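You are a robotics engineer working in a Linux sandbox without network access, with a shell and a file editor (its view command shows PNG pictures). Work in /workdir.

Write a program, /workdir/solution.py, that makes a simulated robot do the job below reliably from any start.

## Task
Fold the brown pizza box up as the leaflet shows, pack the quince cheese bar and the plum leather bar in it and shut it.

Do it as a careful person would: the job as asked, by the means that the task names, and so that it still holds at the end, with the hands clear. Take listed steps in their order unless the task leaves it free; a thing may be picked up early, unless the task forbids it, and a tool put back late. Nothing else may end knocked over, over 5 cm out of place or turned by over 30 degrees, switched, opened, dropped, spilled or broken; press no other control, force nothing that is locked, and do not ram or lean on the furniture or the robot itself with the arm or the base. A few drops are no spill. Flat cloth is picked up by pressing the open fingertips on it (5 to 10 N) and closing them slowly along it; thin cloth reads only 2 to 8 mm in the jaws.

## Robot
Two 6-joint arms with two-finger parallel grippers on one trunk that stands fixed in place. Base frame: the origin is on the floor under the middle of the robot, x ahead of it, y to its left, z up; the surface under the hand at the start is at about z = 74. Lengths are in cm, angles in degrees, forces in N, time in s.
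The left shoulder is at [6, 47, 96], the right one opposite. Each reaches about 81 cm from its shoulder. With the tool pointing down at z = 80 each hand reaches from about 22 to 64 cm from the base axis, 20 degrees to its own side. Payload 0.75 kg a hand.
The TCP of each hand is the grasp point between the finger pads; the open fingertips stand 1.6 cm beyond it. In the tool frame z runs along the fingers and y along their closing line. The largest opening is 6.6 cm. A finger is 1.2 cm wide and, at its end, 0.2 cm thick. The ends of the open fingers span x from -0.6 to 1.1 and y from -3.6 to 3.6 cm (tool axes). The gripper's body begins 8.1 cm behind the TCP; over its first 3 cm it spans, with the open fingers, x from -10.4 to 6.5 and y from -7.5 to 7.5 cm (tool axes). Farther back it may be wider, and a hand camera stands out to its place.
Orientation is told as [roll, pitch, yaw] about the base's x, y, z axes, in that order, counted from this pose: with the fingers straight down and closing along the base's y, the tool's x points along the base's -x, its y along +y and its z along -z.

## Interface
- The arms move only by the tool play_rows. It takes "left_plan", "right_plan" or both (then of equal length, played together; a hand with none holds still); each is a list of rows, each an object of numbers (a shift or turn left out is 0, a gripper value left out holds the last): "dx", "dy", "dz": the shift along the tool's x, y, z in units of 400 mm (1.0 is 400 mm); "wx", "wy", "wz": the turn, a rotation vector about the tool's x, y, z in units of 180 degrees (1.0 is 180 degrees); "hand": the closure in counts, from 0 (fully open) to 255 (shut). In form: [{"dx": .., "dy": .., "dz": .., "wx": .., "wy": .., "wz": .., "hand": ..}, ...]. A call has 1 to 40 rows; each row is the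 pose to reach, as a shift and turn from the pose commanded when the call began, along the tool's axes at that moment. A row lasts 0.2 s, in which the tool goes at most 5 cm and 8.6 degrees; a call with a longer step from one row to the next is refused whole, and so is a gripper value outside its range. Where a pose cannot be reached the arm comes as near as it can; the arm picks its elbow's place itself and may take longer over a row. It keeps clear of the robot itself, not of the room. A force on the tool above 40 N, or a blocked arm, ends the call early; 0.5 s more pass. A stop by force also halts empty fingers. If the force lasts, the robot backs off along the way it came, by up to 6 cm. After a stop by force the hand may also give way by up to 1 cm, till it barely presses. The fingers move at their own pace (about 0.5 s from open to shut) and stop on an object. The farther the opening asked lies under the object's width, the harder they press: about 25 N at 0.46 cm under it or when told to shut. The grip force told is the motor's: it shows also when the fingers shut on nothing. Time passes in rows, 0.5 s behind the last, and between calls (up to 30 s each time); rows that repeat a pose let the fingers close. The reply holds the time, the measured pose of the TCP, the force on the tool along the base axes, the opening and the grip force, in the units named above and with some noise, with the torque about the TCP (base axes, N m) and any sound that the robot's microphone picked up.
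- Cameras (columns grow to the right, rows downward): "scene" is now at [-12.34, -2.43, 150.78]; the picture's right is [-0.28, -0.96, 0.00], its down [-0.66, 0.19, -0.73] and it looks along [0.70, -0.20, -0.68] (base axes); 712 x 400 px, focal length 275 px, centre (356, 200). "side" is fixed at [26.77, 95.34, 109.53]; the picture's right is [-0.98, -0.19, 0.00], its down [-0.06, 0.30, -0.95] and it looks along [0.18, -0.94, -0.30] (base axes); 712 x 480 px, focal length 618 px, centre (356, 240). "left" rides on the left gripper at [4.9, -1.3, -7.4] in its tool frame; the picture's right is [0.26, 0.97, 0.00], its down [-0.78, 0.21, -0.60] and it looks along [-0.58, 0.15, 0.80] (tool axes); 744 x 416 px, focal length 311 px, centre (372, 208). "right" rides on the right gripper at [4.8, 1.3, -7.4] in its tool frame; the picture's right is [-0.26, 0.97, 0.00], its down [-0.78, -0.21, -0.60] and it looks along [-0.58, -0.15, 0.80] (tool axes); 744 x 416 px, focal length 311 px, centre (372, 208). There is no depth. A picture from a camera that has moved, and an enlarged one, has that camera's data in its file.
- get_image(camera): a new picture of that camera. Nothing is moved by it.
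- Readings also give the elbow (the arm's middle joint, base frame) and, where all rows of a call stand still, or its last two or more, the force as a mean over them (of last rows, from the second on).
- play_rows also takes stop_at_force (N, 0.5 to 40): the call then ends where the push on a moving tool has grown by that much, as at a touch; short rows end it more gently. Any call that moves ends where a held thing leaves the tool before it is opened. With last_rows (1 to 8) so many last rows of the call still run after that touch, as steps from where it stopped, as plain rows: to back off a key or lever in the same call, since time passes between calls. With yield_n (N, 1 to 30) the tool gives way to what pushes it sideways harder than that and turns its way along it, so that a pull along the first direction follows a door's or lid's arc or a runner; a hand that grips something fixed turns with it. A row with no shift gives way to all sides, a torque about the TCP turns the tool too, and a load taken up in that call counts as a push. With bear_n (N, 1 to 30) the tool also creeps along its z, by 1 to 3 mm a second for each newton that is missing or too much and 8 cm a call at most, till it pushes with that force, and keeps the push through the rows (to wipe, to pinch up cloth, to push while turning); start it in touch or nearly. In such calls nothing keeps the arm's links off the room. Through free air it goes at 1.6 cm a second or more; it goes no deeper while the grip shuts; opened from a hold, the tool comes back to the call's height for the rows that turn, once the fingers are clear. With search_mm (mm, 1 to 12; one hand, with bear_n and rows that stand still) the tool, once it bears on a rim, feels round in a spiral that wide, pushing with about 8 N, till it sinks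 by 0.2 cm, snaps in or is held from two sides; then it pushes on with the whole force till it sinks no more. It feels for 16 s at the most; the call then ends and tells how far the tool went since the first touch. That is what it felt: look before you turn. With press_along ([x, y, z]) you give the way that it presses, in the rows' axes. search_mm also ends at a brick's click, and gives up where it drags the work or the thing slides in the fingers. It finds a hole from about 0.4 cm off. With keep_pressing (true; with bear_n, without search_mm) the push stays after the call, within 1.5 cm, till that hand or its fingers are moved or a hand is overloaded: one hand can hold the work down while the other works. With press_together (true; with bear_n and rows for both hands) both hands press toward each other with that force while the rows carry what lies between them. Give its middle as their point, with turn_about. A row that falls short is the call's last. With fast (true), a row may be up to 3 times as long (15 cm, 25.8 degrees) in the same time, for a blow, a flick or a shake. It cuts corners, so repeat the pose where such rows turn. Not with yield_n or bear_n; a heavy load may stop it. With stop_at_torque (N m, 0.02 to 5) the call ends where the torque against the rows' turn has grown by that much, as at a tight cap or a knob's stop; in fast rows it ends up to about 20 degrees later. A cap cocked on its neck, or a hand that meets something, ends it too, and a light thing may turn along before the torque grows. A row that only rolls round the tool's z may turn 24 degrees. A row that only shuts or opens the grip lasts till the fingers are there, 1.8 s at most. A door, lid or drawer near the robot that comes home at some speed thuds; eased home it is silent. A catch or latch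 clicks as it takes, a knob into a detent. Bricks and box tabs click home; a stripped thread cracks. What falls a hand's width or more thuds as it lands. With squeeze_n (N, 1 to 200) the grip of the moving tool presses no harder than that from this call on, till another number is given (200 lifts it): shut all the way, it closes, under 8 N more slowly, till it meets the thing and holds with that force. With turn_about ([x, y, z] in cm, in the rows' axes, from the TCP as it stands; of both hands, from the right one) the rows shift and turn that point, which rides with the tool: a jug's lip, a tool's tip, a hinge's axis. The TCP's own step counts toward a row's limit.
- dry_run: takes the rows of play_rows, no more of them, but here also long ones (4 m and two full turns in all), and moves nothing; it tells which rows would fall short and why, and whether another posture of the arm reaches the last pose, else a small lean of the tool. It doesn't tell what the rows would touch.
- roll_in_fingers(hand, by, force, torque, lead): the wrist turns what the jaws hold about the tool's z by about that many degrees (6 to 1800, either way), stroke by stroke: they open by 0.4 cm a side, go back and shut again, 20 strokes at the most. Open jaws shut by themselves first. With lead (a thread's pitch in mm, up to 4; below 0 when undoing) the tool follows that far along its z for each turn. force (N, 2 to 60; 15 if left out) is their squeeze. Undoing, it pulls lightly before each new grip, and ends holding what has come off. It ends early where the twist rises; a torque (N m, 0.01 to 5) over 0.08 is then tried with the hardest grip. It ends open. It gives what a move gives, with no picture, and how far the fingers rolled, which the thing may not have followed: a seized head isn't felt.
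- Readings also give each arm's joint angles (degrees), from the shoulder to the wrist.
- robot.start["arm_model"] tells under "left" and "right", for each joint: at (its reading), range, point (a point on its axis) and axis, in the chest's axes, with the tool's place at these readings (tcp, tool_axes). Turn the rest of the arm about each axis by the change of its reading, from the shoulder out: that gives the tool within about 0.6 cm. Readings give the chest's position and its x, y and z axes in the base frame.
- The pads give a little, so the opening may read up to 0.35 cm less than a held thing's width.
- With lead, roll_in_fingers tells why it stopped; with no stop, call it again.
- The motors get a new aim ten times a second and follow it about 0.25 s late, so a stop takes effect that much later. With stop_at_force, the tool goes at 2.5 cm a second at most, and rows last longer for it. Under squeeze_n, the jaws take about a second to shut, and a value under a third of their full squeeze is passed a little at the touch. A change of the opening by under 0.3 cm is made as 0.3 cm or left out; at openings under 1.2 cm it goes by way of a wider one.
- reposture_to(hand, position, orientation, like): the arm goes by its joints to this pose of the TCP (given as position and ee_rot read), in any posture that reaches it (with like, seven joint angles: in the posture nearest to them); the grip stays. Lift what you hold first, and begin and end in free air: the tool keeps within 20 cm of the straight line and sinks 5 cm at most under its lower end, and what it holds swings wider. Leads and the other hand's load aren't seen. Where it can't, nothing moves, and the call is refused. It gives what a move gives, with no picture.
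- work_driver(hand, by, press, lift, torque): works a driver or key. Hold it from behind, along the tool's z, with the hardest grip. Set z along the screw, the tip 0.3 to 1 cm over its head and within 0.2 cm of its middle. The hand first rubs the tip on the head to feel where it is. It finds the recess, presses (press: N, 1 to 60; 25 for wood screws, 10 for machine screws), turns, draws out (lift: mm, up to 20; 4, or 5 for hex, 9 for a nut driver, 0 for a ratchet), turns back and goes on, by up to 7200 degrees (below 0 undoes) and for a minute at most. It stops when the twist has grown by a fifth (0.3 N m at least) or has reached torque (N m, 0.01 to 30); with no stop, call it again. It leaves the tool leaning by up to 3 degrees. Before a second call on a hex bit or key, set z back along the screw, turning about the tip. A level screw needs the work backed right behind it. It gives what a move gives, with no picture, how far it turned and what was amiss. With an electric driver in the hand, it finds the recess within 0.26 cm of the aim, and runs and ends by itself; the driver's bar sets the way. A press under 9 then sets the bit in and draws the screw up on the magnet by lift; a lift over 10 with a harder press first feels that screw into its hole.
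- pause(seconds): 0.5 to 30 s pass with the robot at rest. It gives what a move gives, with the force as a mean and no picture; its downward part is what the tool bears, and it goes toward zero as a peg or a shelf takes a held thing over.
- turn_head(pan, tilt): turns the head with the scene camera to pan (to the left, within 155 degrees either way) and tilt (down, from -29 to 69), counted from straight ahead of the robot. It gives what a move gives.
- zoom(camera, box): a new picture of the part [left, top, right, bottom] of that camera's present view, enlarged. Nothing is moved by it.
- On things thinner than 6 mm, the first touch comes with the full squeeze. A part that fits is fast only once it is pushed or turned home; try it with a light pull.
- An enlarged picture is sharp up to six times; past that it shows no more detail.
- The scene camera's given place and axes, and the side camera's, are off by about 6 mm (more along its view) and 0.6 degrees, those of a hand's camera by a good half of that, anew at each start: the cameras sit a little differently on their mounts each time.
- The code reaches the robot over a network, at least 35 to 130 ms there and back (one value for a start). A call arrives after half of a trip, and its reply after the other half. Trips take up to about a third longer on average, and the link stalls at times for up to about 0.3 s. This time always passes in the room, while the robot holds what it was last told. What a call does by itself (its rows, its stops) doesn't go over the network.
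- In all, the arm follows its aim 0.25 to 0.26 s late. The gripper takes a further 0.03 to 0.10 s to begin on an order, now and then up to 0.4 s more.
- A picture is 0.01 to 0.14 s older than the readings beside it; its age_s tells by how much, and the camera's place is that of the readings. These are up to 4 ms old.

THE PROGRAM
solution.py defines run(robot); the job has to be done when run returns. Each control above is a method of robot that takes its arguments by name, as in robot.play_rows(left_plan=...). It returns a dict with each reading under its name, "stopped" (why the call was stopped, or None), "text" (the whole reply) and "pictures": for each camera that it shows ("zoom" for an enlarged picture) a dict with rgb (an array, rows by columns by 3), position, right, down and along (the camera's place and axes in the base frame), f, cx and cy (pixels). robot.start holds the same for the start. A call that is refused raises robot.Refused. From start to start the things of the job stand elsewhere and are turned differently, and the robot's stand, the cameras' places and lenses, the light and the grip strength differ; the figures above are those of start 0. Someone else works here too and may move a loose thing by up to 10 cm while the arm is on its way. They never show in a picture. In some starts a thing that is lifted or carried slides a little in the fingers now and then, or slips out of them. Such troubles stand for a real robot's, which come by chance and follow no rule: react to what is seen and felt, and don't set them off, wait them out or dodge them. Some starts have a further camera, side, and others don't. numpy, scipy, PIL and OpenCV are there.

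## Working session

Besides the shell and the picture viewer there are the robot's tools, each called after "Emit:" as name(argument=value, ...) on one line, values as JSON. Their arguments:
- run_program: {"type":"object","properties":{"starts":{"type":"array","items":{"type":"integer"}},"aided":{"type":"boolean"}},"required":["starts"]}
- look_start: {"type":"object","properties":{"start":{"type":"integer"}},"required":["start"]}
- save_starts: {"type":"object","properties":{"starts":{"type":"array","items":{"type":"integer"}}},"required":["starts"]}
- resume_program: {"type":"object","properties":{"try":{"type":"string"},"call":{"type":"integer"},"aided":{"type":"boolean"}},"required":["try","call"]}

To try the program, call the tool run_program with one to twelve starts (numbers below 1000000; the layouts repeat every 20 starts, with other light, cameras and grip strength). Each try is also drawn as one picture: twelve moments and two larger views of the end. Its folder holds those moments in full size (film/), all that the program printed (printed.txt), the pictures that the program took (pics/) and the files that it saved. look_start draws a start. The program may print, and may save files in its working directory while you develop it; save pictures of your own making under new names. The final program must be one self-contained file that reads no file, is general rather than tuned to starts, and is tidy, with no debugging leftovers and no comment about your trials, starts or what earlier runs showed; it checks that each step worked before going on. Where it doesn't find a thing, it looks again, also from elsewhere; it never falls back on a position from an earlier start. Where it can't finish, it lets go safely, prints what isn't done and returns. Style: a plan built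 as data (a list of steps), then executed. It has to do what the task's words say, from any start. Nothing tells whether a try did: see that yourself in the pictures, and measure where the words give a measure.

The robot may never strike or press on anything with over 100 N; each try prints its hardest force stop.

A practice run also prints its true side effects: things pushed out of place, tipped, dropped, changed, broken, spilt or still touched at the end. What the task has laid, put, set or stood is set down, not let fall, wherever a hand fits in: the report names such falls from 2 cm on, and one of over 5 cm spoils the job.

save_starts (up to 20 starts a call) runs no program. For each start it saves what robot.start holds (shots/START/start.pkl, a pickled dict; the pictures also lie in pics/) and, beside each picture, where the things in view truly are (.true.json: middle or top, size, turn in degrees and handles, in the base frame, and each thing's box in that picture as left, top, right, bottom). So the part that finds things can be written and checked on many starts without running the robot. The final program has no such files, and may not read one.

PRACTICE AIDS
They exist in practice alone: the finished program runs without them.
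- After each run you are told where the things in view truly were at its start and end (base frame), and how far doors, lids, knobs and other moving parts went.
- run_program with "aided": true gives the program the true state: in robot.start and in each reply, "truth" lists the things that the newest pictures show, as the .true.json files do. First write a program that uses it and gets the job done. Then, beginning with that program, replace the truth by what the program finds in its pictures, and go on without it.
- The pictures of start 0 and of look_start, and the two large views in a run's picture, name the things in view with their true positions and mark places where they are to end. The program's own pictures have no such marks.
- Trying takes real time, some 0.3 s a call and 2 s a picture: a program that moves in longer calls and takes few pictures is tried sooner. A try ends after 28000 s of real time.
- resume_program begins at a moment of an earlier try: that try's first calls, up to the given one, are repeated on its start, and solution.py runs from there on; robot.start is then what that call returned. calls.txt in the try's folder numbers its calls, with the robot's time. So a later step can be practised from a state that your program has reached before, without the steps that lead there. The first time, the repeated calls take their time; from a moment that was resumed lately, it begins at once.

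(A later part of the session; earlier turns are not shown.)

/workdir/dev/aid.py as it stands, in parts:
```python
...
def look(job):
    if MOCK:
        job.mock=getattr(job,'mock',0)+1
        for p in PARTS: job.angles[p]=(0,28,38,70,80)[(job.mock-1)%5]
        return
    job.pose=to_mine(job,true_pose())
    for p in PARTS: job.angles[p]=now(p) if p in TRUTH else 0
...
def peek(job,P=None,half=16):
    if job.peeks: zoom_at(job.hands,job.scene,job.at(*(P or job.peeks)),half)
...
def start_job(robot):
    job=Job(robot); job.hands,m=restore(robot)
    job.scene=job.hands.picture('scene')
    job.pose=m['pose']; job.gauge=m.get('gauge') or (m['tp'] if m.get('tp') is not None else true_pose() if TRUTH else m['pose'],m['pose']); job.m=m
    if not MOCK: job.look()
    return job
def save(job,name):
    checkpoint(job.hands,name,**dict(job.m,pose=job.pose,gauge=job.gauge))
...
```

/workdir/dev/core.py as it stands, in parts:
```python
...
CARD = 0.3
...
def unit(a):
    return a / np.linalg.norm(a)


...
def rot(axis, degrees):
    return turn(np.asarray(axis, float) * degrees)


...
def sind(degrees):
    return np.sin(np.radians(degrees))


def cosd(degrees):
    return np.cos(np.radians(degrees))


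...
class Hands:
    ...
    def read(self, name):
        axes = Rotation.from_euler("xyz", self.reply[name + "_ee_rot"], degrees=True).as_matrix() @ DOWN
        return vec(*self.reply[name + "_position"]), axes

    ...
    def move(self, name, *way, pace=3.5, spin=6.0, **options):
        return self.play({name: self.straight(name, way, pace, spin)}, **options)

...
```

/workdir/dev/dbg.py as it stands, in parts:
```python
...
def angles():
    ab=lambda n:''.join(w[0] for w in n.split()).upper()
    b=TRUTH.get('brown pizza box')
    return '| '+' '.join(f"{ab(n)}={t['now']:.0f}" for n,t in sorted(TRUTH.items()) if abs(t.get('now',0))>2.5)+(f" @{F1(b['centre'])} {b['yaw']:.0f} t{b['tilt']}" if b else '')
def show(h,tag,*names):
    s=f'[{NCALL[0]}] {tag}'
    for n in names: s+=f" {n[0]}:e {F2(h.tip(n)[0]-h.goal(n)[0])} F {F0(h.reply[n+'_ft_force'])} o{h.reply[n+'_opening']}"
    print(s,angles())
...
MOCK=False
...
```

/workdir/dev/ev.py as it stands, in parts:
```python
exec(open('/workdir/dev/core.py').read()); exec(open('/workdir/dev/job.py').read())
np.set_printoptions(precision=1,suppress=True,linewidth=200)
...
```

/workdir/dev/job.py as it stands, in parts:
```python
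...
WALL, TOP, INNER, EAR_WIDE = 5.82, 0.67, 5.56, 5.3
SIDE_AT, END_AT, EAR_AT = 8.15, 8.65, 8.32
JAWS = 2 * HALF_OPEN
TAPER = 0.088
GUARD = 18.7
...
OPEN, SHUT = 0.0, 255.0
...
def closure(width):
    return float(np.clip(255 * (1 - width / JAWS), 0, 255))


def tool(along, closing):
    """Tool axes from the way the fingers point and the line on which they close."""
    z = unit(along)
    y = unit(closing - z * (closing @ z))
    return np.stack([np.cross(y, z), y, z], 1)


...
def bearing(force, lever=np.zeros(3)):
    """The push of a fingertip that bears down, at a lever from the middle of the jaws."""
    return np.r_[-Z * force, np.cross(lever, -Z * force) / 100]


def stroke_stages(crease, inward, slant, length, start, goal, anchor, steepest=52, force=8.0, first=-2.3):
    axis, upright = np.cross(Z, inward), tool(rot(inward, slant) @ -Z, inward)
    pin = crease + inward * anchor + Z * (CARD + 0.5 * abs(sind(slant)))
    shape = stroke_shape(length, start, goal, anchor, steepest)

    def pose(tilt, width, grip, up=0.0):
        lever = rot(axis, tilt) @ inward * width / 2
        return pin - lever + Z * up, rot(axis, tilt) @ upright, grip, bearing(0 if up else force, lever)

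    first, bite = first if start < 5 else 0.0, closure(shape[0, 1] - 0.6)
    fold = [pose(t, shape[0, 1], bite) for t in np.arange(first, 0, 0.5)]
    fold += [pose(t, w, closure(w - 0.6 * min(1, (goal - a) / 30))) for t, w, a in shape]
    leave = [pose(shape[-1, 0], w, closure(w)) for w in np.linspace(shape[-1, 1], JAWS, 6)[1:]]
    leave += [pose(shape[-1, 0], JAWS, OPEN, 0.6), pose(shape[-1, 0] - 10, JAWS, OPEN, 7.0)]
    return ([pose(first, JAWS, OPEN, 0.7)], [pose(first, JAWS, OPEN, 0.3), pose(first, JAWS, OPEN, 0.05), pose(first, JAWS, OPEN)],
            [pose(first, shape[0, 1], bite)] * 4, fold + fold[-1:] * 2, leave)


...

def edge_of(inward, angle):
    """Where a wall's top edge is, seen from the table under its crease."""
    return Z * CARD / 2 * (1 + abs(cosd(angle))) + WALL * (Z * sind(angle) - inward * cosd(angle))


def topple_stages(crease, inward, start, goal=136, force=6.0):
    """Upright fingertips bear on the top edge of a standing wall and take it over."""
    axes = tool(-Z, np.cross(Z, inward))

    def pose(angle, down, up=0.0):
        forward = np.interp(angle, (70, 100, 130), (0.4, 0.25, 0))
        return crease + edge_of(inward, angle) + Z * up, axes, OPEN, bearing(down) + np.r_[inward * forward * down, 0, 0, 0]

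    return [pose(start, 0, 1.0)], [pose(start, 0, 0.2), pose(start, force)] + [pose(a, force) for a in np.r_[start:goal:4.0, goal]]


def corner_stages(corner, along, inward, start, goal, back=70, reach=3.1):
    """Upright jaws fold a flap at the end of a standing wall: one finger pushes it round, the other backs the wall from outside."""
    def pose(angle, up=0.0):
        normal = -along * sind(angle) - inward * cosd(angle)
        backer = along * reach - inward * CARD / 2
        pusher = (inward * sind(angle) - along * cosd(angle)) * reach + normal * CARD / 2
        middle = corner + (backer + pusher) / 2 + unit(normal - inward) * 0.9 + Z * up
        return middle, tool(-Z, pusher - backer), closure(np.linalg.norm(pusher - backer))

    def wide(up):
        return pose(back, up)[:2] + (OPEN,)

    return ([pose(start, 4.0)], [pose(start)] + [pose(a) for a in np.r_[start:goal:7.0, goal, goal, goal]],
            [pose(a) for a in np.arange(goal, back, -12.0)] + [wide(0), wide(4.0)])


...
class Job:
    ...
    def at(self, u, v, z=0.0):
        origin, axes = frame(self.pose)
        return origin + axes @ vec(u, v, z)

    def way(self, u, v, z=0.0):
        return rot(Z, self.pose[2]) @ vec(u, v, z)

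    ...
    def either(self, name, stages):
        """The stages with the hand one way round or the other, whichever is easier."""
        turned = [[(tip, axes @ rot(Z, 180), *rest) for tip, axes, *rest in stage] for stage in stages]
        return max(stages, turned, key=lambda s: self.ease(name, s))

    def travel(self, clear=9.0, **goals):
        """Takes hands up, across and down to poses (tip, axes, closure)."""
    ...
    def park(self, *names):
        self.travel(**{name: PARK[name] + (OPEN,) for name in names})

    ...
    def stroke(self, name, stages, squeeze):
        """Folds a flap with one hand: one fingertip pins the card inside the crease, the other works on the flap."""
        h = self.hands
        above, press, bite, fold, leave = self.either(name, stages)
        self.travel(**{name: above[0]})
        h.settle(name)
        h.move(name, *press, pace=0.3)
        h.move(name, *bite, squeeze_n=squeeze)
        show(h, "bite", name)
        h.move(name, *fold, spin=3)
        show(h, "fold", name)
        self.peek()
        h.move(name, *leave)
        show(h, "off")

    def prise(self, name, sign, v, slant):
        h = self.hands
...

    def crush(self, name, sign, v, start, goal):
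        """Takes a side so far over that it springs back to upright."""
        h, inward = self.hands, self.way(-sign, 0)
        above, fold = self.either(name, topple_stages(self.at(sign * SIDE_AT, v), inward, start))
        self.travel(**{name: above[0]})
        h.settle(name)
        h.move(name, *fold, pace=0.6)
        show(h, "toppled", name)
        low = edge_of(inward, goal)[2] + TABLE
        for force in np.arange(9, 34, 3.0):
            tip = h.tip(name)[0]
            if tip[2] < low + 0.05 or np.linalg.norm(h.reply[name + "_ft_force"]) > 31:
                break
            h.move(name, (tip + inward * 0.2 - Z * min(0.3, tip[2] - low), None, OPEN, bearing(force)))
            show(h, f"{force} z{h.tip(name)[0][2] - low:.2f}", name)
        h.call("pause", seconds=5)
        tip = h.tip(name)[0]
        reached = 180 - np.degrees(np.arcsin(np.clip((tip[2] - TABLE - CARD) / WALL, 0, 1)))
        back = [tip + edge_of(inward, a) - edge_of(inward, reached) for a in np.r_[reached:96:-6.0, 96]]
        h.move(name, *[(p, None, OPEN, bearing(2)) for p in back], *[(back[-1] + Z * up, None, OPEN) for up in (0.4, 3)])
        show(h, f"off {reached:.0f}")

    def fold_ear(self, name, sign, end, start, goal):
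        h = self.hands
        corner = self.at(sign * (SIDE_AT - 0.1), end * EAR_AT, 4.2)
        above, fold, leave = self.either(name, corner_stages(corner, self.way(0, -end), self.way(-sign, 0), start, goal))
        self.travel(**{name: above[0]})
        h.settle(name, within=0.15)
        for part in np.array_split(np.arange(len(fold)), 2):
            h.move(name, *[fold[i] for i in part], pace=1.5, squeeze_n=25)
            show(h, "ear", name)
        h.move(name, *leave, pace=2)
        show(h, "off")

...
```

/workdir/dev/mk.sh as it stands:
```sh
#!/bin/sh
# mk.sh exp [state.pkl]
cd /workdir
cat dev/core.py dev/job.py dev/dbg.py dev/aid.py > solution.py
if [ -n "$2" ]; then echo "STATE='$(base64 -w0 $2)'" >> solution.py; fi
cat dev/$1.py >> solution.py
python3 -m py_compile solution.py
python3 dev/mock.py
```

Emit:
resume_program(try="039_start0", call=276, aided=true)

```text
start 0: the program ran to its end; ended at 541 s after 17 calls; force stops 0; side effects: sweets box front is still touched; sweets box inner is still touched; sweets box left dust is still touched; picture: runs/040_start0/film.png
truly, at the start (base frame, cm): brown pizza box middle [42.2, 10.4, 74.1], turned -10.0 degrees; quince cheese bar middle [37.3, -24.0, 74.8], turned -64.0 degrees; brown pizza box inside top [42.2, 10.5, 74.3], turned -10.0 degrees; plum leather bar middle [63.2, -18.3, 74.8], turned -99.0 degrees; brown pizza box left front ear middle [29.3, 1.3, 74.1], turned to -0.0 degrees (shut 90.0, open 0.0); brown pizza box left side middle [31.3, 12.3, 74.1], turned to -0.0 degrees (shut 90.0, open 0.0); brown pizza box inner wall middle [39.0, -7.4, 74.1], turned to -0.0 degrees (shut 90.0, open 0.0); brown pizza box front wall middle [40.1, -1.0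, 74.1], turned to -0.0 degrees (shut 90.0, open 0.0); brown pizza box wall top middle [39.5, -4.2, 74.1], turned to -0.0 degrees (shut 90.0, open 0.0); brown pizza box left back ear middle [33.3, 23.4, 74.1], turned to 0.0 degrees (shut 90.0, open 0.0); brown pizza box back wall middle [44.2, 21.8, 74.1], turned to -0.0 degrees (shut 90.0, open 0.0); brown pizza box right front ear middle [51.0, -2.7, 74.1], turned to -0.0 degrees (shut 90.0, open 0.0); brown pizza box right side middle [53.1, 8.4, 74.1], turned to -0.0 degrees (shut 90.0, open 0.0); brown pizza box left lid wing middle [36.5, 34.8, 74.1], turned to 0.0 degrees (shut 90.0, open 0.0); brown pizza box right back ear middle [55.0, 19.5, 74.1], turned to 0.0 degrees (shut 90.0, open 0.0)
truly, at the end (base frame, cm): brown pizza box middle [28.3, -7.1, 82.1], turned -4.0 degrees; quince cheese bar middle [50.8, -29.0, 74.8], turned -91.0 degrees; brown pizza box inside top [28.3, -7.0, 82.3], turned -4.0 degrees; plum leather bar middle [63.2, -18.3, 74.8], turned -99.0 degrees; brown pizza box front wall middle [27.3, -15.6, 85.3], turned to 90.3 degrees (shut 90.0, open 0.0); brown pizza box inner wall middle [27.3, -14.0, 86.2], turned to 128.4 degrees (shut 90.0, open 0.0); brown pizza box wall top middle [26.8, -15.3, 88.5], turned to 25.4 degrees (shut 90.0, open 0.0); brown pizza box right front ear middle [32.6, -15.6, 86.3], turned to 89.8 degrees (shut 90.0, open 0.0); brown pizza box left front ear middle [22.0, -15.0, 84.6], turned to 89.8 degrees (shut 90.0, open 0.0); brown pizza box right side middle [36.1, -7.5, 86.3], turned to 87.3 degrees (shut 90.0, open 0.0); brown pizza box left side middle [19.7, -6.5, 83.7], turned to 87.3 degrees (shut 90.0, open 0.0); brown pizza box right back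 ear middle [33.8, 1.4, 85.7], turned to 82.1 degrees (shut 90.0, open 0.0); brown pizza box left back ear middle [23.1, 2.1, 84.0], turned to 80.7 degrees (shut 90.0, open 0.0); brown pizza box back wall middle [29.1, 4.4, 81.5], turned to -4.6 degrees (shut 90.0, open 0.0); brown pizza box lid flap middle [31.0, 25.7, 78.0], turned to 0.6 degrees (shut 90.0, open 0.0); brown pizza box lid middle [30.1, 15.3, 79.8], turned to -3.3 degrees (shut 90.0, open 0.0)
truly, parts that move: brown pizza box left front ear turns from 90 (shut) to 0 (open) degrees: -0 at the start, -0 to 102.6 on the way, 89.8 at the end; brown pizza box left side turns from 90 (shut) to 0 (open) degrees: -0 at the start, -0 to 87.3 on the way, 87.3 at the end; brown pizza box inner wall turns from 90 (shut) to 0 (open) degrees: -0 at the start, -0 to 128.4 on the way, 128.4 at the end; brown pizza box front wall turns from 90 (shut) to 0 (open) degrees: -0 at the start, -0 to 93 on the way, 90.3 at the end; brown pizza box wall top turns from 90 (shut) to 0 (open) degrees: -0 at the start, -1.4 to 34.3 on the way, 25.4 at the end; brown pizza box left back ear turns from 90 (shut) to 0 (open) degrees: 0 at the start, 0 to 81.3 on the way, 80.7 at the end; brown pizza box back wall turns from 90 (shut) to 0 (open) degrees: -0 at the start, -4.6 to 0.2 on the way, -4.6 at the end; brown pizza box right front ear turns from 90 (shut) to 0 (open) degrees: -0 at the start, -0 to 101.2 on the way, 89.8 at the end
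[278] k0 z2.2 r:e -0.32,-0.66,-1.41 F -7,-9,9 o3.16 | FW=90 IW=116 LBE=81 LFE=90 LS=86 RBE=82 RFE=90 RS=86 WT=34 @39.4,0.5,74.1 -3 t0
[279] k1 z0.4 r:e -0.49,-1.22,-1.81 F -8,-12,6 o3.13 | FW=90 IW=119 LBE=81 LFE=90 LS=86 RBE=82 RFE=90 RS=86 WT=32 @39.1,-0.8,74.1 -2 t0
[280] k2 z0.4 r:e -0.52,-1.03,-1.82 F -9,-11,8 o3.15 | FW=90 IW=120 LBE=81 LFE=90 LS=86 RBE=82 RFE=90 RS=86 WT=32 @38.8,-1.8,74.1 -2 t0
[281] k3 z0.4 r:e -0.53,-1.13,-1.80 F -10,-11,7 o2.96 | FW=90 IW=123 LBE=81 LFE=90 LS=86 RBE=82 RFE=90 RS=86 WT=30 @38.5,-3.1,74.2 -2 t0
[282] k4 z0.4 r:e -0.56,-1.08,-1.81 F -10,-10,7 o2.85 | FW=90 IW=124 LBE=81 LFE=90 LS=87 RBE=82 RFE=90 RS=87 WT=30 @38.2,-4.4,74.2 -2 t0
[283] k5 z0.4 r:e -0.55,-1.23,-1.77 F -9,-10,4 o2.79 | FW=90 IW=125 LBE=81 LFE=90 LS=87 RBE=82 RFE=90 RS=87 WT=30 @37.4,-5.6,74.2 -2 t0
[284] k6 z0.4 r:e -0.48,-1.20,-1.75 F -8,-9,3 o2.78 | FW=90 IW=125 LBE=81 LFE=90 LS=87 RBE=82 RFE=90 RS=87 WT=30 @36.1,-6.5,74.2 -3 t0
[285] k7 z0.5 r:e -0.48,-1.31,-1.68 F -7,-7,3 o2.77 | FW=90 IW=125 LBE=81 LFE=90 LS=87 RBE=82 RFE=90 RS=87 WT=30 @34.3,-7.3,74.3 -2 t0
[286] k8 z0.9 r:e -0.40,-1.22,-1.35 F -6,-9,2 o2.77 | FW=90 IW=125 LBE=81 LFE=90 LS=87 RBE=82 RFE=90 RS=87 WT=30 @27.5,-6.9,74.7 -2 t0
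[288] shut r:e -0.29,-1.04,-1.36 F 2,2,2 o2.61 | FW=90 IW=126 LBE=81 LFE=90 LS=87 RBE=82 RFE=90 RS=87 WT=32 @27.6,-6.6,74.7 -2 t1
[289] down r:e -0.38,-1.19,-1.35 F 1,1,9 o2.54 | FW=90 IW=126 LBE=81 LFE=90 LS=87 RBE=82 RFE=90 RS=87 WT=32 @27.5,-6.7,74.2 -2 t0
[291] open r:e 0.35,0.17,0.06 F 4,6,-1 o3.12 | BW=-3 FW=90 IW=127 LBE=81 LFE=90 LS=87 RBE=82 RFE=90 RS=87 WT=24 @27.9,-6.8,74.5 -3 t2
[292] up r:e 0.47,-0.09,0.15 F 5,7,-5 o3.07 | BW=-5 FW=90 IW=127 LBE=81 LFE=90 LS=87 L=-3 RBE=82 RFE=90 RS=87 WT=25 @28.3,-7.2,82.2 -4 t10
== checkpoint front at call 293 t=541.1
```

```bash
cd /workdir; cat runs/031_start0/printed.txt; echo; cat runs/033_start0/printed.txt; echo; cat runs/037_start0/printed.txt; sed -n '/^def run/,$p' runs/033_start0/solution.py;  sed -n '/^def run/,$p' runs/031_start0/solution.py
```

```text
[73] bite l:e 0.13,0.04,0.03 F -1,1,11 o5.15 |  @37.0,3.4,74.2 -3 t0
[74] fold l:e -0.02,0.16,0.01 F 11,-8,0 o5.15 | RBE=-1 RS=12 @37.0,3.4,74.2 -3 t0
[75] fold l:e -0.03,0.33,-0.05 F 7,-6,2 o5.15 | RBE=-2 RS=26 @37.1,3.3,74.2 -2 t0
[76] fold l:e 0.14,0.25,-0.16 F -2,3,15 o5.12 | RBE=-2 RS=42 @37.6,2.9,74.2 -1 t0
[77] fold l:e 0.25,0.27,-0.13 F 1,2,15 o5.12 | RBE=-3 RS=56 @37.6,2.9,74.2 -1 t0
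[78] off | RBE=1 RS=25 @37.6,2.5,74.2 -1 t0
== checkpoint p1 at call 78 t=131.7
[83] bite l:e 0.20,-0.14,0.06 F 14,-14,0 o5.53 | RBE=1 RS=25 @37.5,2.5,74.1 -1 t0
[84] fold l:e 0.19,-0.01,-0.03 F 11,-10,1 o5.29 | RBE=1 RS=38 @37.4,2.5,74.1 -1 t0
[85] fold l:e 0.18,0.19,-0.09 F 10,-9,-1 o5.04 | RBE=1 RS=50 @37.3,2.6,74.1 -1 t0
[86] fold l:e 0.25,0.23,-0.10 F 1,1,16 o4.97 | RBE=1 RS=64 @37.2,2.6,74.1 -1 t0
  [87] TEXT stopped in row 8 (left hand): the held thing left the tool; the commanded pose is now the measured o []
[87] fold l:e 0.00,0.00,0.00 F -1,3,1 o4.75 | RBE=1 RS=76 @37.3,2.5,74.1 -1 t0
[89] off | RBE=1 RS=38 @36.8,2.5,74.2 -1 t0
[97] bite l:e 0.15,0.20,0.02 F 14,-12,-0 o5.46 | RBE=1 RS=39 @36.8,2.6,74.1 -1 t0
[98] fold l:e 0.10,0.52,-0.05 F 10,-10,1 o4.84 | RBE=1 RS=59 @36.5,2.7,74.1 -1 t0
[99] fold l:e 0.34,0.62,0.31 F 5,-4,4 o3.72 | RBE=1 RS=76 @35.9,2.8,74.1 0 t0
  [100] TEXT stopped in row 13 (left hand): the held thing left the tool; the commanded pose is now the measured  []
[100] fold l:e 0.00,0.00,0.00 F -2,2,2 o1.72 | RBE=1 RS=110 @36.0,2.7,74.1 -1 t0
[101] fold l:e 0.13,0.23,0.01 F 3,-3,7 o0.97 | LFE=1 LLW=1 LS=1 RS=118 @35.9,2.3,74.1 0 t0
[103] off | LFE=1 LLW=1 LS=1 RS=66 @35.5,2.2,74.2 0 t0
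[111] bite l:e -0.03,0.13,0.02 F 10,-12,-1 o5.5 | LFE=1 LLW=1 LS=1 RS=70 @35.7,2.1,74.1 0 t0
[112] fold l:e -0.04,0.35,-0.05 F 9,-11,0 o4.6 | LFE=1 LLW=1 LS=1 RS=90 @35.6,2.2,74.1 0 t0
[113] fold l:e 0.03,0.52,-0.11 F 7,-9,-1 o3.35 | LFE=1 LLW=1 LS=1 RS=111 @35.4,2.3,74.1 1 t0
[114] fold l:e 0.19,0.58,-0.14 F 2,3,12 o2.38 | LFE=1 LLW=1 LS=1 RS=127 @35.0,2.2,74.1 1 t0
[115] fold l:e 0.44,0.61,0.03 F 5,-0,12 o1.85 | LFE=1 LLW=1 LS=1 RBE=-1 RFE=-1 RS=135 @35.0,2.2,74.1 1 t0
[117] off | LFE=1 LLW=1 LS=1 RBE=-1 RFE=-1 RS=78 @34.7,2.1,74.2 1 t0
== checkpoint far at call 117 t=212.2

[125] dragged l:e -0.22,-0.35,-0.01 F -6,8,16 o6.57 r:e -0.13,0.32,0.09 F -14,-1,17 o6.6 | RS=77 @37.6,1.0,74.2 7 t0
[37.68  1.44  7.89]
[138] bite r:e -0.22,-0.21,0.06 F -1,-1,13 o5.15 | RS=77 @37.5,0.9,74.2 7 t0
[139] fold r:e -0.23,-0.12,0.02 F -9,-4,23 o5.12 | LFE=-4 LS=57 RS=77 @37.4,0.9,74.2 7 t0
[140] off | LS=26 RS=77 @38.2,1.3,74.2 7 t0
[149] bite r:e 0.08,-0.19,0.01 F -5,-5,15 o5.69 | LS=26 RS=77 @38.1,1.2,74.2 7 t0
[150] fold r:e -0.21,-0.27,-0.07 F -12,-8,26 o4.76 | LS=77 RS=77 @38.2,1.2,74.2 7 t0
[152] off | LS=38 RS=77 @39.1,0.8,74.2 4 t0
[160] bite r:e -0.00,-0.07,0.04 F -1,-2,12 o5.46 | LS=39 RS=77 @39.0,0.7,74.2 4 t0
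[162] fold r:e -0.40,-0.19,0.13 F -10,-7,24 o0.99 | LS=122 RS=77 @39.0,0.6,74.1 4 t0
[164] off | LS=68 RS=77 @39.7,0.9,74.2 5 t0
[172] bite r:e -0.09,-0.26,0.04 F -1,-2,12 o5.51 | LS=68 RS=77 @39.5,0.7,74.1 5 t0
[174] fold r:e -0.37,-0.22,0.20 F -17,-13,24 o2.44 | LBE=-9 LFE=-9 LS=139 RS=77 @39.5,0.7,74.1 5 t0
[176] off | LS=79 RS=77 @40.2,0.7,74.2 5 t0
[182] dragged l:e 0.10,-0.11,0.04 F -7,4,9 o6.58 r:e -0.11,-0.35,0.08 F 11,4,2 o6.51 | LS=79 RS=77 @38.6,0.2,74.2 -1 t0
[38.47  0.6  -0.27]
== checkpoint near at call 183 t=338.1
[192] pinch l:e 0.30,-0.45,1.01 F 2,-0,6 o0.21 | LS=79 RS=84 @38.4,0.1,74.2 -1 t0
[193] top l:e 0.40,0.14,1.07 F -19,22,4 o0.23 r:e 0.04,-0.12,0.11 F 1,2,14 o6.55 | LS=79 RBE=157 RS=83 @38.4,0.1,74.1 -1 t0
[194] off | LS=79 RBE=83 RS=78 @38.5,0.0,74.2 -1 t0
[198] pinch l:e 0.21,-0.38,0.71 F -0,-1,8 o0.2 | LS=87 RBE=83 RS=78 @38.5,0.0,74.2 -1 t0
[199] top l:e 0.47,0.39,0.67 F 3,-5,-3 o0.2 r:e 0.10,-0.24,0.09 F 0,0,16 o6.57 | LBE=154 LS=86 RBE=83 RS=78 @38.7,-0.1,74.2 -2 t0
[200] off | LBE=82 LS=79 RBE=83 RS=78 @38.7,-0.1,74.2 -2 t0
[211] pinch r:e -0.08,0.05,-0.04 F -2,-2,3 o0.2 | LBE=81 LS=79 RBE=83 RS=87 @38.6,-0.1,74.2 -2 t0
[212] top l:e 0.13,0.14,0.01 F -4,2,19 o6.57 r:e -0.25,-0.09,0.01 F -18,-21,4 o0.35 | LBE=81 LS=79 RBE=83 RFE=150 RS=81 @38.6,-0.1,74.1 -2 t0
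[213] off | LBE=81 LS=79 RBE=83 RFE=79 RS=78 @38.6,-0.1,74.2 -2 t0
[217] pinch r:e 0.06,-0.07,-0.11 F -1,-3,5 o0.2 | LBE=81 LS=86 RBE=83 RFE=79 RS=78 @38.6,-0.1,74.2 -2 t0
[218] top l:e 0.13,0.12,0.01 F -3,1,18 o6.57 r:e 0.26,0.05,0.02 F 7,11,-8 o0.23 | BW=-3 LBE=81 LFE=154 LS=83 RBE=83 RFE=79 RS=78 @38.6,-0.1,74.3 -2 t1
[219] off | LBE=81 LFE=82 LS=80 RBE=83 RFE=79 RS=78 @38.6,-0.2,74.2 -2 t0
== checkpoint ears at call 220 t=425.3

[197] press l:e -0.63,0.03,0.05 F 13,-8,22 o6.6 | LS=79 RS=83 @38.4,0.2,74.1 -1 t0
[198] fold l:e -0.70,0.10,-0.35 F 9,-12,7 o6.54 | LS=79 RS=123 @38.4,0.2,74.1 -1 t0
[199] fold l:e 1.31,0.80,0.31 F -2,-7,33 o6.53 | LS=79 RBE=-17 RFE=-17 RS=146 @39.5,0.8,74.1 -1 t0
[200] waited l:e 0.63,0.82,-0.91 F -2,-8,22 o6.6 | LS=79 RBE=-67 RFE=-66 RS=160 @39.6,0.8,74.1 -1 t0
[201] off | LS=79 RBE=-34 RFE=-34 RS=92 @39.0,-0.4,74.2 -1 t0
[207] press r:e 0.58,-0.17,0.01 F -5,-1,19 o6.55 | LS=84 RBE=-34 RFE=-34 RS=92 @39.0,-0.4,74.2 -1 t0
[208] fold r:e -0.06,-0.37,-0.97 F 2,0,7 o6.57 | LS=132 RBE=-34 RFE=-34 RS=92 @37.6,-0.6,74.1 -2 t0
  [209] TEXT stopped in row 12 (right hand): the force on the tool passed its limit at 40 N (the readings are fro
[209] fold r:e 0.00,0.00,0.00 F 6,8,3 o6.59 | LBE=-17 LFE=-17 LS=144 RBE=-34 RFE=-34 RS=92 @37.3,-0.3,74.1 -3 t0
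[210] waited r:e 0.04,0.11,0.16 F -4,-8,3 o6.58 | LBE=-14 LFE=-13 LS=142 RBE=-34 RFE=-34 RS=92 @37.4,-0.2,74.1 -3 t0
[211] off | LBE=-4 LFE=-4 LS=83 RBE=-34 RFE=-34 RS=92 @40.6,-0.5,74.2 2 t0
[218] pinch l:e -0.11,0.02,-0.28 F 4,-2,6 o0.2 | LBE=-4 LFE=-4 LS=83 RFE=-34 RS=87 @40.5,-0.5,74.2 2 t0
[219] top l:e -0.41,0.14,-0.12 F -20,21,5 o0.36 r:e 0.10,-0.10,0.14 F -2,1,16 o6.55 | LBE=-4 LFE=-4 LS=83 RBE=149 RFE=-34 RS=80 @40.4,-0.5,74.2 2 t0
[220] off | LBE=-4 LFE=-4 LS=83 RBE=79 RFE=-34 RS=84 @40.4,-0.5,74.2 2 t0
[223] pinch l:e -0.16,0.10,-0.15 F -1,2,3 o0.2 | LFE=-4 LS=85 RBE=79 RFE=-34 RS=84 @40.4,-0.5,74.2 2 t0
[224] top l:e 0.16,-0.02,-0.07 F 10,-18,-7 o0.25 r:e 0.08,-0.07,0.15 F -1,0,18 o6.55 | LBE=154 LFE=-4 LS=83 RBE=79 RFE=-34 RS=84 @40.4,-0.5,74.2 2 t0
[225] off | LBE=81 LFE=-4 LS=84 RBE=79 RFE=-34 RS=84 @40.4,-0.5,74.2 2 t0
[235] pinch r:e 0.01,-0.02,-0.04 F 11,8,5 o0.2 | LBE=81 LFE=-4 LS=84 RBE=78 RS=86 @40.4,-0.5,74.2 2 t0
Traceback (most recent call last):
  File "solution.py", line 1017, in run
    job.look(); job.twist('right',job.ear_stages(sign,-1)); job.peek()
                ~~~~~~~~~^^^^^^^^^^^^^^^^^^^^^^^^^^^^^^^^^
  File "solution.py", line 845, in twist
    h.move(name, *fold)
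    ~~~~~~^^^^^^^^^^^^^
  File "solution.py", line 280, in move
    return self.play({name: self.straight(name, way, pace, spin)}, **options)
                            ~~~~~~~~~~~~~^^^^^^^^^^^^^^^^^^^^^^^
  File "solution.py", line 241, in straight
    q = arm.motors_at(tip0 + (tip - tip0) * t, axes0 @ turn(swing * t), q)
  File "solution.py", line 136, in motors_at
    raise Failed(f"the {self.name} hand does not reach {np.round(tip, 1)}")
<run_path>.Failed: the right hand does not reach [47.6 -4.8 77.6]
def run(robot):
    job=start_job(robot); h=job.hands; job.peeks=(0,0,3)
    job.drag(vec(37.5,1,10)); job.park('left'); job.look(); print(job.pose); job.mock=0
    job.prise('right',-1,-10.6,20); job.mock=1
    job.fold_side('right',-1,-6,20)
    job.drag(vec(37,1,0)); job.look(); print(job.pose)
    save(job,'near')
    job.hold(right=job.pad('right',0,-16))
    for sign in(1,-1):
        job.look(); job.twist('left',job.ear_stages(sign,1)); job.peek()
    job.lift('right'); job.look()
    job.hold(left=job.pad('left',0,18))
    for sign in(1,-1):
        job.look(); job.twist('right',job.ear_stages(sign,-1)); job.peek()
    save(job,'ears')
def run(robot):
    job=start_job(robot); h=job.hands; job.peeks=(8,6,3)
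    job.prise('left',1,10.6,14)
    save(job,'p1'); job.mock=1
    job.fold_side('left',1,6.5,6)
    save(job,'far')
```

```bash
cd /workdir
python3 - <<'EOF'
import re
s=open('/workdir/dev/job.py').read()
s=s.replace('''def stroke_stages(crease, inward, slant, length, start, goal, anchor, steepest=52, force=8.0, first=-2.3):''','''def stroke_stages(crease, inward, slant, length, start, goal, anchor, steepest=52, force=8.0, first=-2.3, firm=0.0):''')
s=s.replace('''    def pose(tilt, width, grip, up=0.0):
        lever = rot(axis, tilt) @ inward * width / 2
        return pin - lever + Z * up, rot(axis, tilt) @ upright, grip, bearing(0 if up else force, lever)
''','''    def pose(tilt, width, grip, up=0.0, more=0.0):
        lever = rot(axis, tilt) @ inward * width / 2
        return pin - lever + Z * up, rot(axis, tilt) @ upright, grip, bearing(0 if up else force, lever) + np.r_[(0.2 * inward - Z) * more, 0, 0, 0]
''')
s=s.replace('''    fold += [pose(t, w, closure(w - 0.6 * min(1, (goal - a) / 30))) for t, w, a in shape]
    leave = [pose(shape[-1, 0], w, closure(w)) for w in np.linspace(shape[-1, 1], JAWS, 6)[1:]]''','''    fold += [pose(t, w, closure(w - np.interp(goal - a, (0, 30), (firm / 60, 0.6))), 0, np.interp(a, (115, 140), (0, firm))) for t, w, a in shape]
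    leave = [pose(shape[-1, 0], w, closure(w), 0, firm * max(0, 1 - k / 3)) for k, w in enumerate(np.linspace(shape[-1, 1], JAWS, 9)[1:])]''')
s=s.replace('''        h.move(name, *fold, spin=3)
        show(h, "fold", name)
        self.peek()
        h.move(name, *leave)
        show(h, "off")

    def prise''','''        for part in np.split(np.arange(len(fold)), [len(fold) - 12, len(fold) - 8, len(fold) - 4] if self.peeks else []):
            h.move(name, *[fold[i] for i in part], spin=3)
            show(h, "fold", name)
        self.peek()
        h.move(name, *leave)
        show(h, "off")

    def prise''')
open('/workdir/dev/job.py','w').write(s)
EOF
cat > dev/y1.py <<'EOF'
def run(robot):
    job=start_job(robot); h=job.hands; job.peeks=(6,6,3); name='left'
    for firm,goal in((14,148),(18,152)):
        job.look()
        start=78 if MOCK else job.angles['right side']
        if start>87: break
        job.stroke(name,stroke_stages(job.at(SIDE_AT,6.0),job.way(-1,0),6,WALL,start,goal,5.0,43,firm=firm),200)
    save(job,'far')
EOF
sh dev/mk.sh y1 runs/031_start0/state_far.pkl
```

```text
mock ok
```

Emit:
resume_program(try="031_start0", call=117, aided=true)

```text
start 0: the program ran to its end; ended at 260 s after 28 calls; force stops 1, the hardest at 48 N; side effects: none; picture: runs/041_start0/film.png
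truly, at the start (base frame, cm): brown pizza box middle [42.2, 10.4, 74.1], turned -10.0 degrees; quince cheese bar middle [37.3, -24.0, 74.8], turned -64.0 degrees; brown pizza box inside top [42.2, 10.5, 74.3], turned -10.0 degrees; plum leather bar middle [63.2, -18.3, 74.8], turned -99.0 degrees; brown pizza box left front ear middle [29.3, 1.3, 74.1], turned to -0.0 degrees (shut 90.0, open 0.0); brown pizza box left side middle [31.3, 12.3, 74.1], turned to -0.0 degrees (shut 90.0, open 0.0); brown pizza box inner wall middle [39.0, -7.4, 74.1], turned to -0.0 degrees (shut 90.0, open 0.0); brown pizza box front wall middle [40.1, -1.0, 74.1], turned to -0.0 degrees (shut 90.0, open 0.0); brown pizza box wall top middle [39.5, -4.2, 74.1], turned to -0.0 degrees (shut 90.0, open 0.0); brown pizza box left back ear middle [33.3, 23.4, 74.1], turned to 0.0 degrees (shut 90.0, open 0.0); brown pizza box back wall middle [44.2, 21.8, 74.1], turned to -0.0 degrees (shut 90.0, open 0.0); brown pizza box right front ear middle [51.0, -2.7, 74.1], turned to -0.0 degrees (shut 90.0, open 0.0); brown pizza box right side middle [53.1, 8.4, 74.1], turned to -0.0 degrees (shut 90.0, open 0.0); brown pizza box left lid wing middle [36.5, 34.8, 74.1], turned to 0.0 degrees (shut 90.0, open 0.0); brown pizza box right back ear middle [55.0, 19.5, 74.1], turned to 0.0 degrees (shut 90.0, open 0.0)
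truly, at the end (base frame, cm): brown pizza box middle [32.1, 1.3, 74.2], turned 3.0 degrees; quince cheese bar middle [50.8, -29.0, 74.8], turned -91.0 degrees; brown pizza box inside top [32.1, 1.4, 74.3], turned 3.0 degrees; plum leather bar middle [63.2, -18.3, 74.8], turned -99.0 degrees; brown pizza box right back ear middle [40.3, 12.9, 77.0], turned to -5.6 degrees (shut 90.0, open 0.0); brown pizza box right side middle [40.5, 1.6, 77.1], turned to 84.4 degrees (shut 90.0, open 0.0); brown pizza box back wall middle [31.6, 12.8, 74.1], turned to -0.0 degrees (shut 90.0, open 0.0); brown pizza box right front ear middle [41.3, -9.6, 77.0], turned to -5.7 degrees (shut 90.0, open 0.0); brown pizza box right lid wing middle [41.0, 24.6, 74.2], turned to 0.1 degrees (shut 90.0, open 0.0); brown pizza box lid middle [31.1, 23.9, 74.1], turned to -0.0 degrees (shut 90.0, open 0.0); brown pizza box front wall middle [32.6, -10.3, 74.2], turned to 0.0 degrees (shut 90.0, open 0.0); brown pizza box left back ear middle [20.5, 12.0, 74.2], turned to 0.3 degrees (shut 90.0, open 0.0); brown pizza box left side middle [21.0, 0.8, 74.2], turned to 0.7 degrees (shut 90.0, open 0.0); brown pizza box wall top middle [32.7, -13.6, 74.2], turned to 0.0 degrees (shut 90.0, open 0.0); brown pizza box left lid wing middle [21.1, 23.8, 74.2], turned to 0.7 degrees (shut 90.0, open 0.0); brown pizza box inner wall middle [32.9, -16.7, 74.2], turned to -0.0 degrees (shut 90.0, open 0.0)
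truly, parts that move: brown pizza box left front ear turns from 90 (shut) to 0 (open) degrees: -0 at the start, -0 to 0.7 on the way, 0.7 at the end; brown pizza box left side turns from 90 (shut) to 0 (open) degrees: -0 at the start, -0 to 0.7 on the way, 0.7 at the end; brown pizza box inner wall turns from 90 (shut) to 0 (open) degrees: -0 at the start, -0 to -0 on the way, -0 at the end; brown pizza box front wall turns from 90 (shut) to 0 (open) degrees: -0 at the start, -0 to 0.2 on the way, 0 at the end; brown pizza box wall top turns from 90 (shut) to 0 (open) degrees: -0 at the start, -0 to -0 on the way, 0 at the end; brown pizza box left back ear turns from 90 (shut) to 0 (open) degrees: 0 at the start, 0 to 0.4 on the way, 0.3 at the end; brown pizza box back wall turns from 90 (shut) to 0 (open) degrees: -0 at the start, -0 to 0.1 on the way, -0 at the end; brown pizza box right front ear turns from 90 (shut) to 0 (open) degrees: -0 at the start, -20.8 to -0 on the way, -5.7 at the end
[125] bite l:e -0.04,-0.07,0.01 F 10,-11,0 o5.49 | RS=82 @34.9,2.1,74.1 1 t0
[126] fold l:e 0.07,0.32,-0.23 F 8,-6,23 o3.35 | RS=134 @34.6,2.3,74.1 1 t0
[127] fold l:e 0.23,0.35,-0.16 F 14,-7,23 o3.29 | RS=136 @34.6,2.3,74.1 1 t0
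[128] fold l:e 0.26,0.35,-0.13 F 11,-2,28 o2.98 | RBE=-14 RFE=-14 RS=142 @34.6,2.3,74.1 1 t0
[129] fold l:e 0.30,0.35,-0.09 F 13,-4,28 o2.91 | RBE=-18 RFE=-18 RS=143 @34.6,2.3,74.1 1 t0
[131] off | RBE=-4 RFE=-4 RS=83 @33.9,2.1,74.2 1 t0
[139] bite l:e 0.11,0.03,0.04 F 6,-7,4 o5.15 | RBE=-4 RFE=-4 RS=90 @34.2,2.0,74.1 1 t0
[140] fold l:e 0.20,0.40,-0.22 F 14,-8,27 o3.34 | RBE=-4 RFE=-4 RS=136 @34.0,2.2,74.1 2 t0
[141] fold l:e 0.25,0.41,-0.23 F 15,-3,32 o3.06 | RBE=-14 RFE=-14 RS=142 @34.0,2.1,74.1 2 t0
  [142] TEXT stopped in row 4 (left hand): the force on the tool passed its limit at 48 N (the readings are from 
[142] fold l:e 0.00,0.00,0.00 F -1,4,4 o2.92 | RBE=-6 RFE=-6 RS=130 @33.7,2.1,74.1 2 t0
[143] fold l:e -0.16,0.22,-0.13 F 14,-4,31 o2.63 | RBE=-21 RFE=-21 RS=144 @33.0,1.8,74.1 2 t0
[145] off | RBE=-6 RFE=-6 RS=84 @32.1,1.3,74.2 3 t0
== checkpoint far at call 145 t=259.5
```

```bash
cd /workdir
python3 - <<'EOF'
import re
s=open('/workdir/dev/job.py').read()
s=s.replace(''', first=-2.3, firm=0.0):''',''', first=-2.3):''')
s=s.replace('''    def pose(tilt, width, grip, up=0.0, more=0.0):
        lever = rot(axis, tilt) @ inward * width / 2
        return pin - lever + Z * up, rot(axis, tilt) @ upright, grip, bearing(0 if up else force, lever) + np.r_[(0.2 * inward - Z) * more, 0, 0, 0]
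''','''    def pose(tilt, width, grip, up=0.0):
        lever = rot(axis, tilt) @ inward * width / 2
        return pin - lever + Z * up, rot(axis, tilt) @ upright, grip, bearing(0 if up else force, lever)
''')
s=s.replace('''    fold += [pose(t, w, closure(w - np.interp(goal - a, (0, 30), (firm / 60, 0.6))), 0, np.interp(a, (115, 140), (0, firm))) for t, w, a in shape]
    leave = [pose(shape[-1, 0], w, closure(w), 0, firm * max(0, 1 - k / 3)) for k, w in enumerate(np.linspace(shape[-1, 1], JAWS, 9)[1:])]''','''    fold += [pose(t, w, closure(w - 0.6 * min(1, (goal - a) / 30))) for t, w, a in shape]
    leave = [pose(shape[-1, 0], w, closure(w)) for w in np.linspace(shape[-1, 1], JAWS, 6)[1:]]''')
s=s.replace('''        for part in np.split(np.arange(len(fold)), [len(fold) - 12, len(fold) - 8, len(fold) - 4] if self.peeks else []):
            h.move(name, *[fold[i] for i in part], spin=3)
            show(h, "fold", name)
''','''        h.move(name, *fold, spin=3)
        show(h, "fold", name)
''')
a=s.index('def edge_of('); b=s.index('def corner_stages')
s=s[:a]+'''def edge_of(inward, angle):
    """Where the outer corner of a wall's top edge is, seen from the table under its crease."""
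    return Z * CARD / 2 + (WALL * sind(angle) - CARD / 2 * cosd(angle)) * Z - (WALL * cosd(angle) + CARD / 2 * sind(angle)) * inward


def cam_pose(crease, inward, slant, angle, force=0.0, up=0.0, tilt=40, deep=2.0):
    """Shut fingers, tilted inward, whose back bears on the top edge of a wall."""
    swing = rot(np.cross(Z, inward), tilt)
    axes = swing @ tool(rot(inward, slant) @ -Z, inward)
    lever = swing @ inward * (0.17 + BACK * deep) - axes[:, 2] * deep
    push = force * (np.interp(angle, (80, 110, 135), (0.35, 0.3, 0.15)) * inward - Z)
    return crease + edge_of(inward, angle) - lever + Z * up, axes, SHUT, np.r_[push, np.cross(lever, push) / 100]


'''+s[b:]
s=s.replace('TAPER = 0.088','TAPER, BACK = 0.088, 0.418')
a=s.index('    def crush('); b=s.index('    def fold_ear')
s=s[:a]+'''    def crush(self, name, sign, v, slant, start, goal):
        """Takes a side so far over that it springs back to upright."""
        h, crease, inward = self.hands, self.at(sign * SIDE_AT, v), self.way(-sign, 0)

        def pose(angle, force=0.0, up=0.0):
            tip, axes, *rest = cam_pose(crease, inward, slant, angle, force, up)
            return tip, axes @ flip, *rest

        def reached():
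            tip, axes = h.tip(name)
            normal = unit(axes[:, 1] * np.sign(axes[:, 1] @ inward) + BACK * axes[:, 2])
            angles = np.arange(100, 175.0)
            return angles[np.argmin([abs((crease + edge_of(inward, a) - tip) @ normal - 0.16) for a in angles])]

        flip = np.eye(3)
        fold = [pose(start, 0, 1.5), pose(start, 0, 0.3), pose(start, 3)] + [pose(a, 6) for a in np.arange(start + 3, 138, 4.0)]
        flip = fold[0][1].T @ self.either(name, [fold])[0][0][1]
        fold = [(tip, axes @ flip, *rest) for tip, axes, *rest in fold]
        self.travel(**{name: fold[0]})
        h.move(name, *fold, pace=0.6)
        show(h, f"toppled {reached()}", name)
        for force in np.arange(9, 34, 3.0):
            angle = reached()
            if angle >= goal or np.linalg.norm(h.reply[name + "_ft_force"]) > 32:
                break
            h.move(name, *[pose(min(goal + 1, angle + 4), force)] * 2)
            show(h, f"{force} a{reached()}", name)
        self.peek()
        h.move(name, *[pose(a, 3) for a in np.arange(reached(), 96, -6.0)], pose(96, 0, 0.5), pose(92, 0, 3))
        show(h, "off")

'''+s[b:]
open('/workdir/dev/job.py','w').write(s)
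EOF
cat > dev/y1.py <<'EOF'
def run(robot):
    job=start_job(robot); h=job.hands; job.peeks=(0,0,3)
    job.park('right')
    job.crush('left',1,3,10,78 if MOCK else job.angles['right side'],151)
    job.park('left'); job.look()
    job.crush('right',-1,-3,15,78 if MOCK else job.angles['left side'],151)
    job.look()
    save(job,'up')
EOF
sh dev/mk.sh y1 runs/033_start0/state_near.pkl
```

```text
mock ok
```

Emit:
resume_program(try="033_start0", call=183, aided=true)

```text
start 0: the program crashed; ended at 376 s after 19 calls; force stops 0; side effects: sweets box left side is still touched; picture: runs/042_start0/film.png
truly, at the start (base frame, cm): brown pizza box middle [42.2, 10.4, 74.1], turned -10.0 degrees; quince cheese bar middle [37.3, -24.0, 74.8], turned -64.0 degrees; brown pizza box inside top [42.2, 10.5, 74.3], turned -10.0 degrees; plum leather bar middle [63.2, -18.3, 74.8], turned -99.0 degrees; brown pizza box left front ear middle [29.3, 1.3, 74.1], turned to -0.0 degrees (shut 90.0, open 0.0); brown pizza box left side middle [31.3, 12.3, 74.1], turned to -0.0 degrees (shut 90.0, open 0.0); brown pizza box inner wall middle [39.0, -7.4, 74.1], turned to -0.0 degrees (shut 90.0, open 0.0); brown pizza box front wall middle [40.1, -1.0, 74.1], turned to -0.0 degrees (shut 90.0, open 0.0); brown pizza box wall top middle [39.5, -4.2, 74.1], turned to -0.0 degrees (shut 90.0, open 0.0); brown pizza box left back ear middle [33.3, 23.4, 74.1], turned to 0.0 degrees (shut 90.0, open 0.0); brown pizza box back wall middle [44.2, 21.8, 74.1], turned to -0.0 degrees (shut 90.0, open 0.0); brown pizza box right front ear middle [51.0, -2.7, 74.1], turned to -0.0 degrees (shut 90.0, open 0.0); brown pizza box right side middle [53.1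, 8.4, 74.1], turned to -0.0 degrees (shut 90.0, open 0.0); brown pizza box left lid wing middle [36.5, 34.8, 74.1], turned to 0.0 degrees (shut 90.0, open 0.0); brown pizza box right back ear middle [55.0, 19.5, 74.1], turned to 0.0 degrees (shut 90.0, open 0.0)
truly, at the end (base frame, cm): brown pizza box middle [26.4, 0.6, 74.2], turned 0.0 degrees; quince cheese bar middle [50.8, -29.0, 74.8], turned -91.0 degrees; brown pizza box inside top [26.4, 0.8, 74.3], turned 0.0 degrees; plum leather bar middle [63.2, -18.3, 74.8], turned -99.0 degrees; brown pizza box left front ear middle [18.0, -10.7, 77.0], turned to 1.4 degrees (shut 90.0, open 0.0); brown pizza box left side middle [17.9, 0.6, 77.0], turned to 82.8 degrees (shut 90.0, open 0.0); brown pizza box front wall middle [26.4, -11.0, 74.2], turned to 0.0 degrees (shut 90.0, open 0.0); brown pizza box wall top middle [26.4, -14.2, 74.2], turned to 0.5 degrees (shut 90.0, open 0.0); brown pizza box inner wall middle [26.4, -17.4, 74.2], turned to 0.1 degrees (shut 90.0, open 0.0); brown pizza box left back ear middle [17.9, 11.9, 77.0], turned to 0.5 degrees (shut 90.0, open 0.0); brown pizza box right front ear middle [36.7, -10.7, 76.2], turned to -0.8 degrees (shut 90.0, open 0.0); brown pizza box right side middle [36.6, 0.6, 76.2], turned to 44.8 degrees (shut 90.0, open 0.0); brown pizza box back wall middle [26.4, 12.2, 74.2], turned to -0.0 degrees (shut 90.0, open 0.0); brown pizza box lid flap middle [26.4, 33.8, 74.2], turned to 0.4 degrees (shut 90.0, open 0.0); brown pizza box right back ear middle [36.7, 11.9, 76.2], turned to -0.8 degrees (shut 90.0, open 0.0); brown pizza box right lid wing middle [36.4, 23.6, 74.2], turned to 1.3 degrees (shut 90.0, open 0.0)
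truly, parts that move: brown pizza box left front ear turns from 90 (shut) to 0 (open) degrees: -0 at the start, -0 to 1.5 on the way, 1.4 at the end; brown pizza box left side turns from 90 (shut) to 0 (open) degrees: -0 at the start, -0 to 89.6 on the way, 82.8 at the end; brown pizza box inner wall turns from 90 (shut) to 0 (open) degrees: -0 at the start, -0 to 0.1 on the way, 0.1 at the end; brown pizza box front wall turns from 90 (shut) to 0 (open) degrees: -0 at the start, -0 to -0 on the way, 0 at the end; brown pizza box wall top turns from 90 (shut) to 0 (open) degrees: -0 at the start, -0 to 0.5 on the way, 0.5 at the end; brown pizza box left back ear turns from 90 (shut) to 0 (open) degrees: 0 at the start, 0 to 0.5 on the way, 0.5 at the end; brown pizza box back wall turns from 90 (shut) to 0 (open) degrees: -0 at the start, -0 to 1.9 on the way, -0 at the end; brown pizza box right front ear turns from 90 (shut) to 0 (open) degrees: -0 at the start, -0.9 to -0 on the way, -0.8 at the end
[193] toppled 127.0 l:e 0.48,-0.02,0.56 F 7,-4,12 o0.0 | LS=79 RS=70 @31.6,0.7,74.1 -3 t0
[194] 9.0 a127.0 l:e 0.18,-0.01,0.28 F 2,6,14 o0.0 | LS=79 RS=70 @31.6,0.7,74.1 -3 t0
[195] 12.0 a146.0 l:e -0.87,0.34,-1.40 F 2,-0,3 o0.0 | LS=79 RS=44 @28.2,1.0,74.6 -3 t3
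[196] 15.0 a174.0 l:e -1.31,0.71,-2.27 F 4,-3,9 o0.0 | LS=90 RS=22 @25.5,0.7,75.1 0 t6
[198] off | LS=83 RS=45 @26.4,0.6,74.2 0 t0
  [202] TEXT stopped in row 21 (right hand): the arm was blocked (arm near the robot's body); the commanded pose 
Traceback (most recent call last):
  File "solution.py", line 1054, in run
    job.crush('right',-1,-3,15,78 if MOCK else job.angles['left side'],151)
    ~~~~~~~~~^^^^^^^^^^^^^^^^^^^^^^^^^^^^^^^^^^^^^^^^^^^^^^^^^^^^^^^^^^^^^^
  File "solution.py", line 845, in crush
    self.travel(**{name: fold[0]})
    ~~~~~~~~~~~^^^^^^^^^^^^^^^^^^^
  File "solution.py", line 747, in travel
    raise Failed("a hand was held up on its way")
<run_path>.Failed: a hand was held up on its way
```

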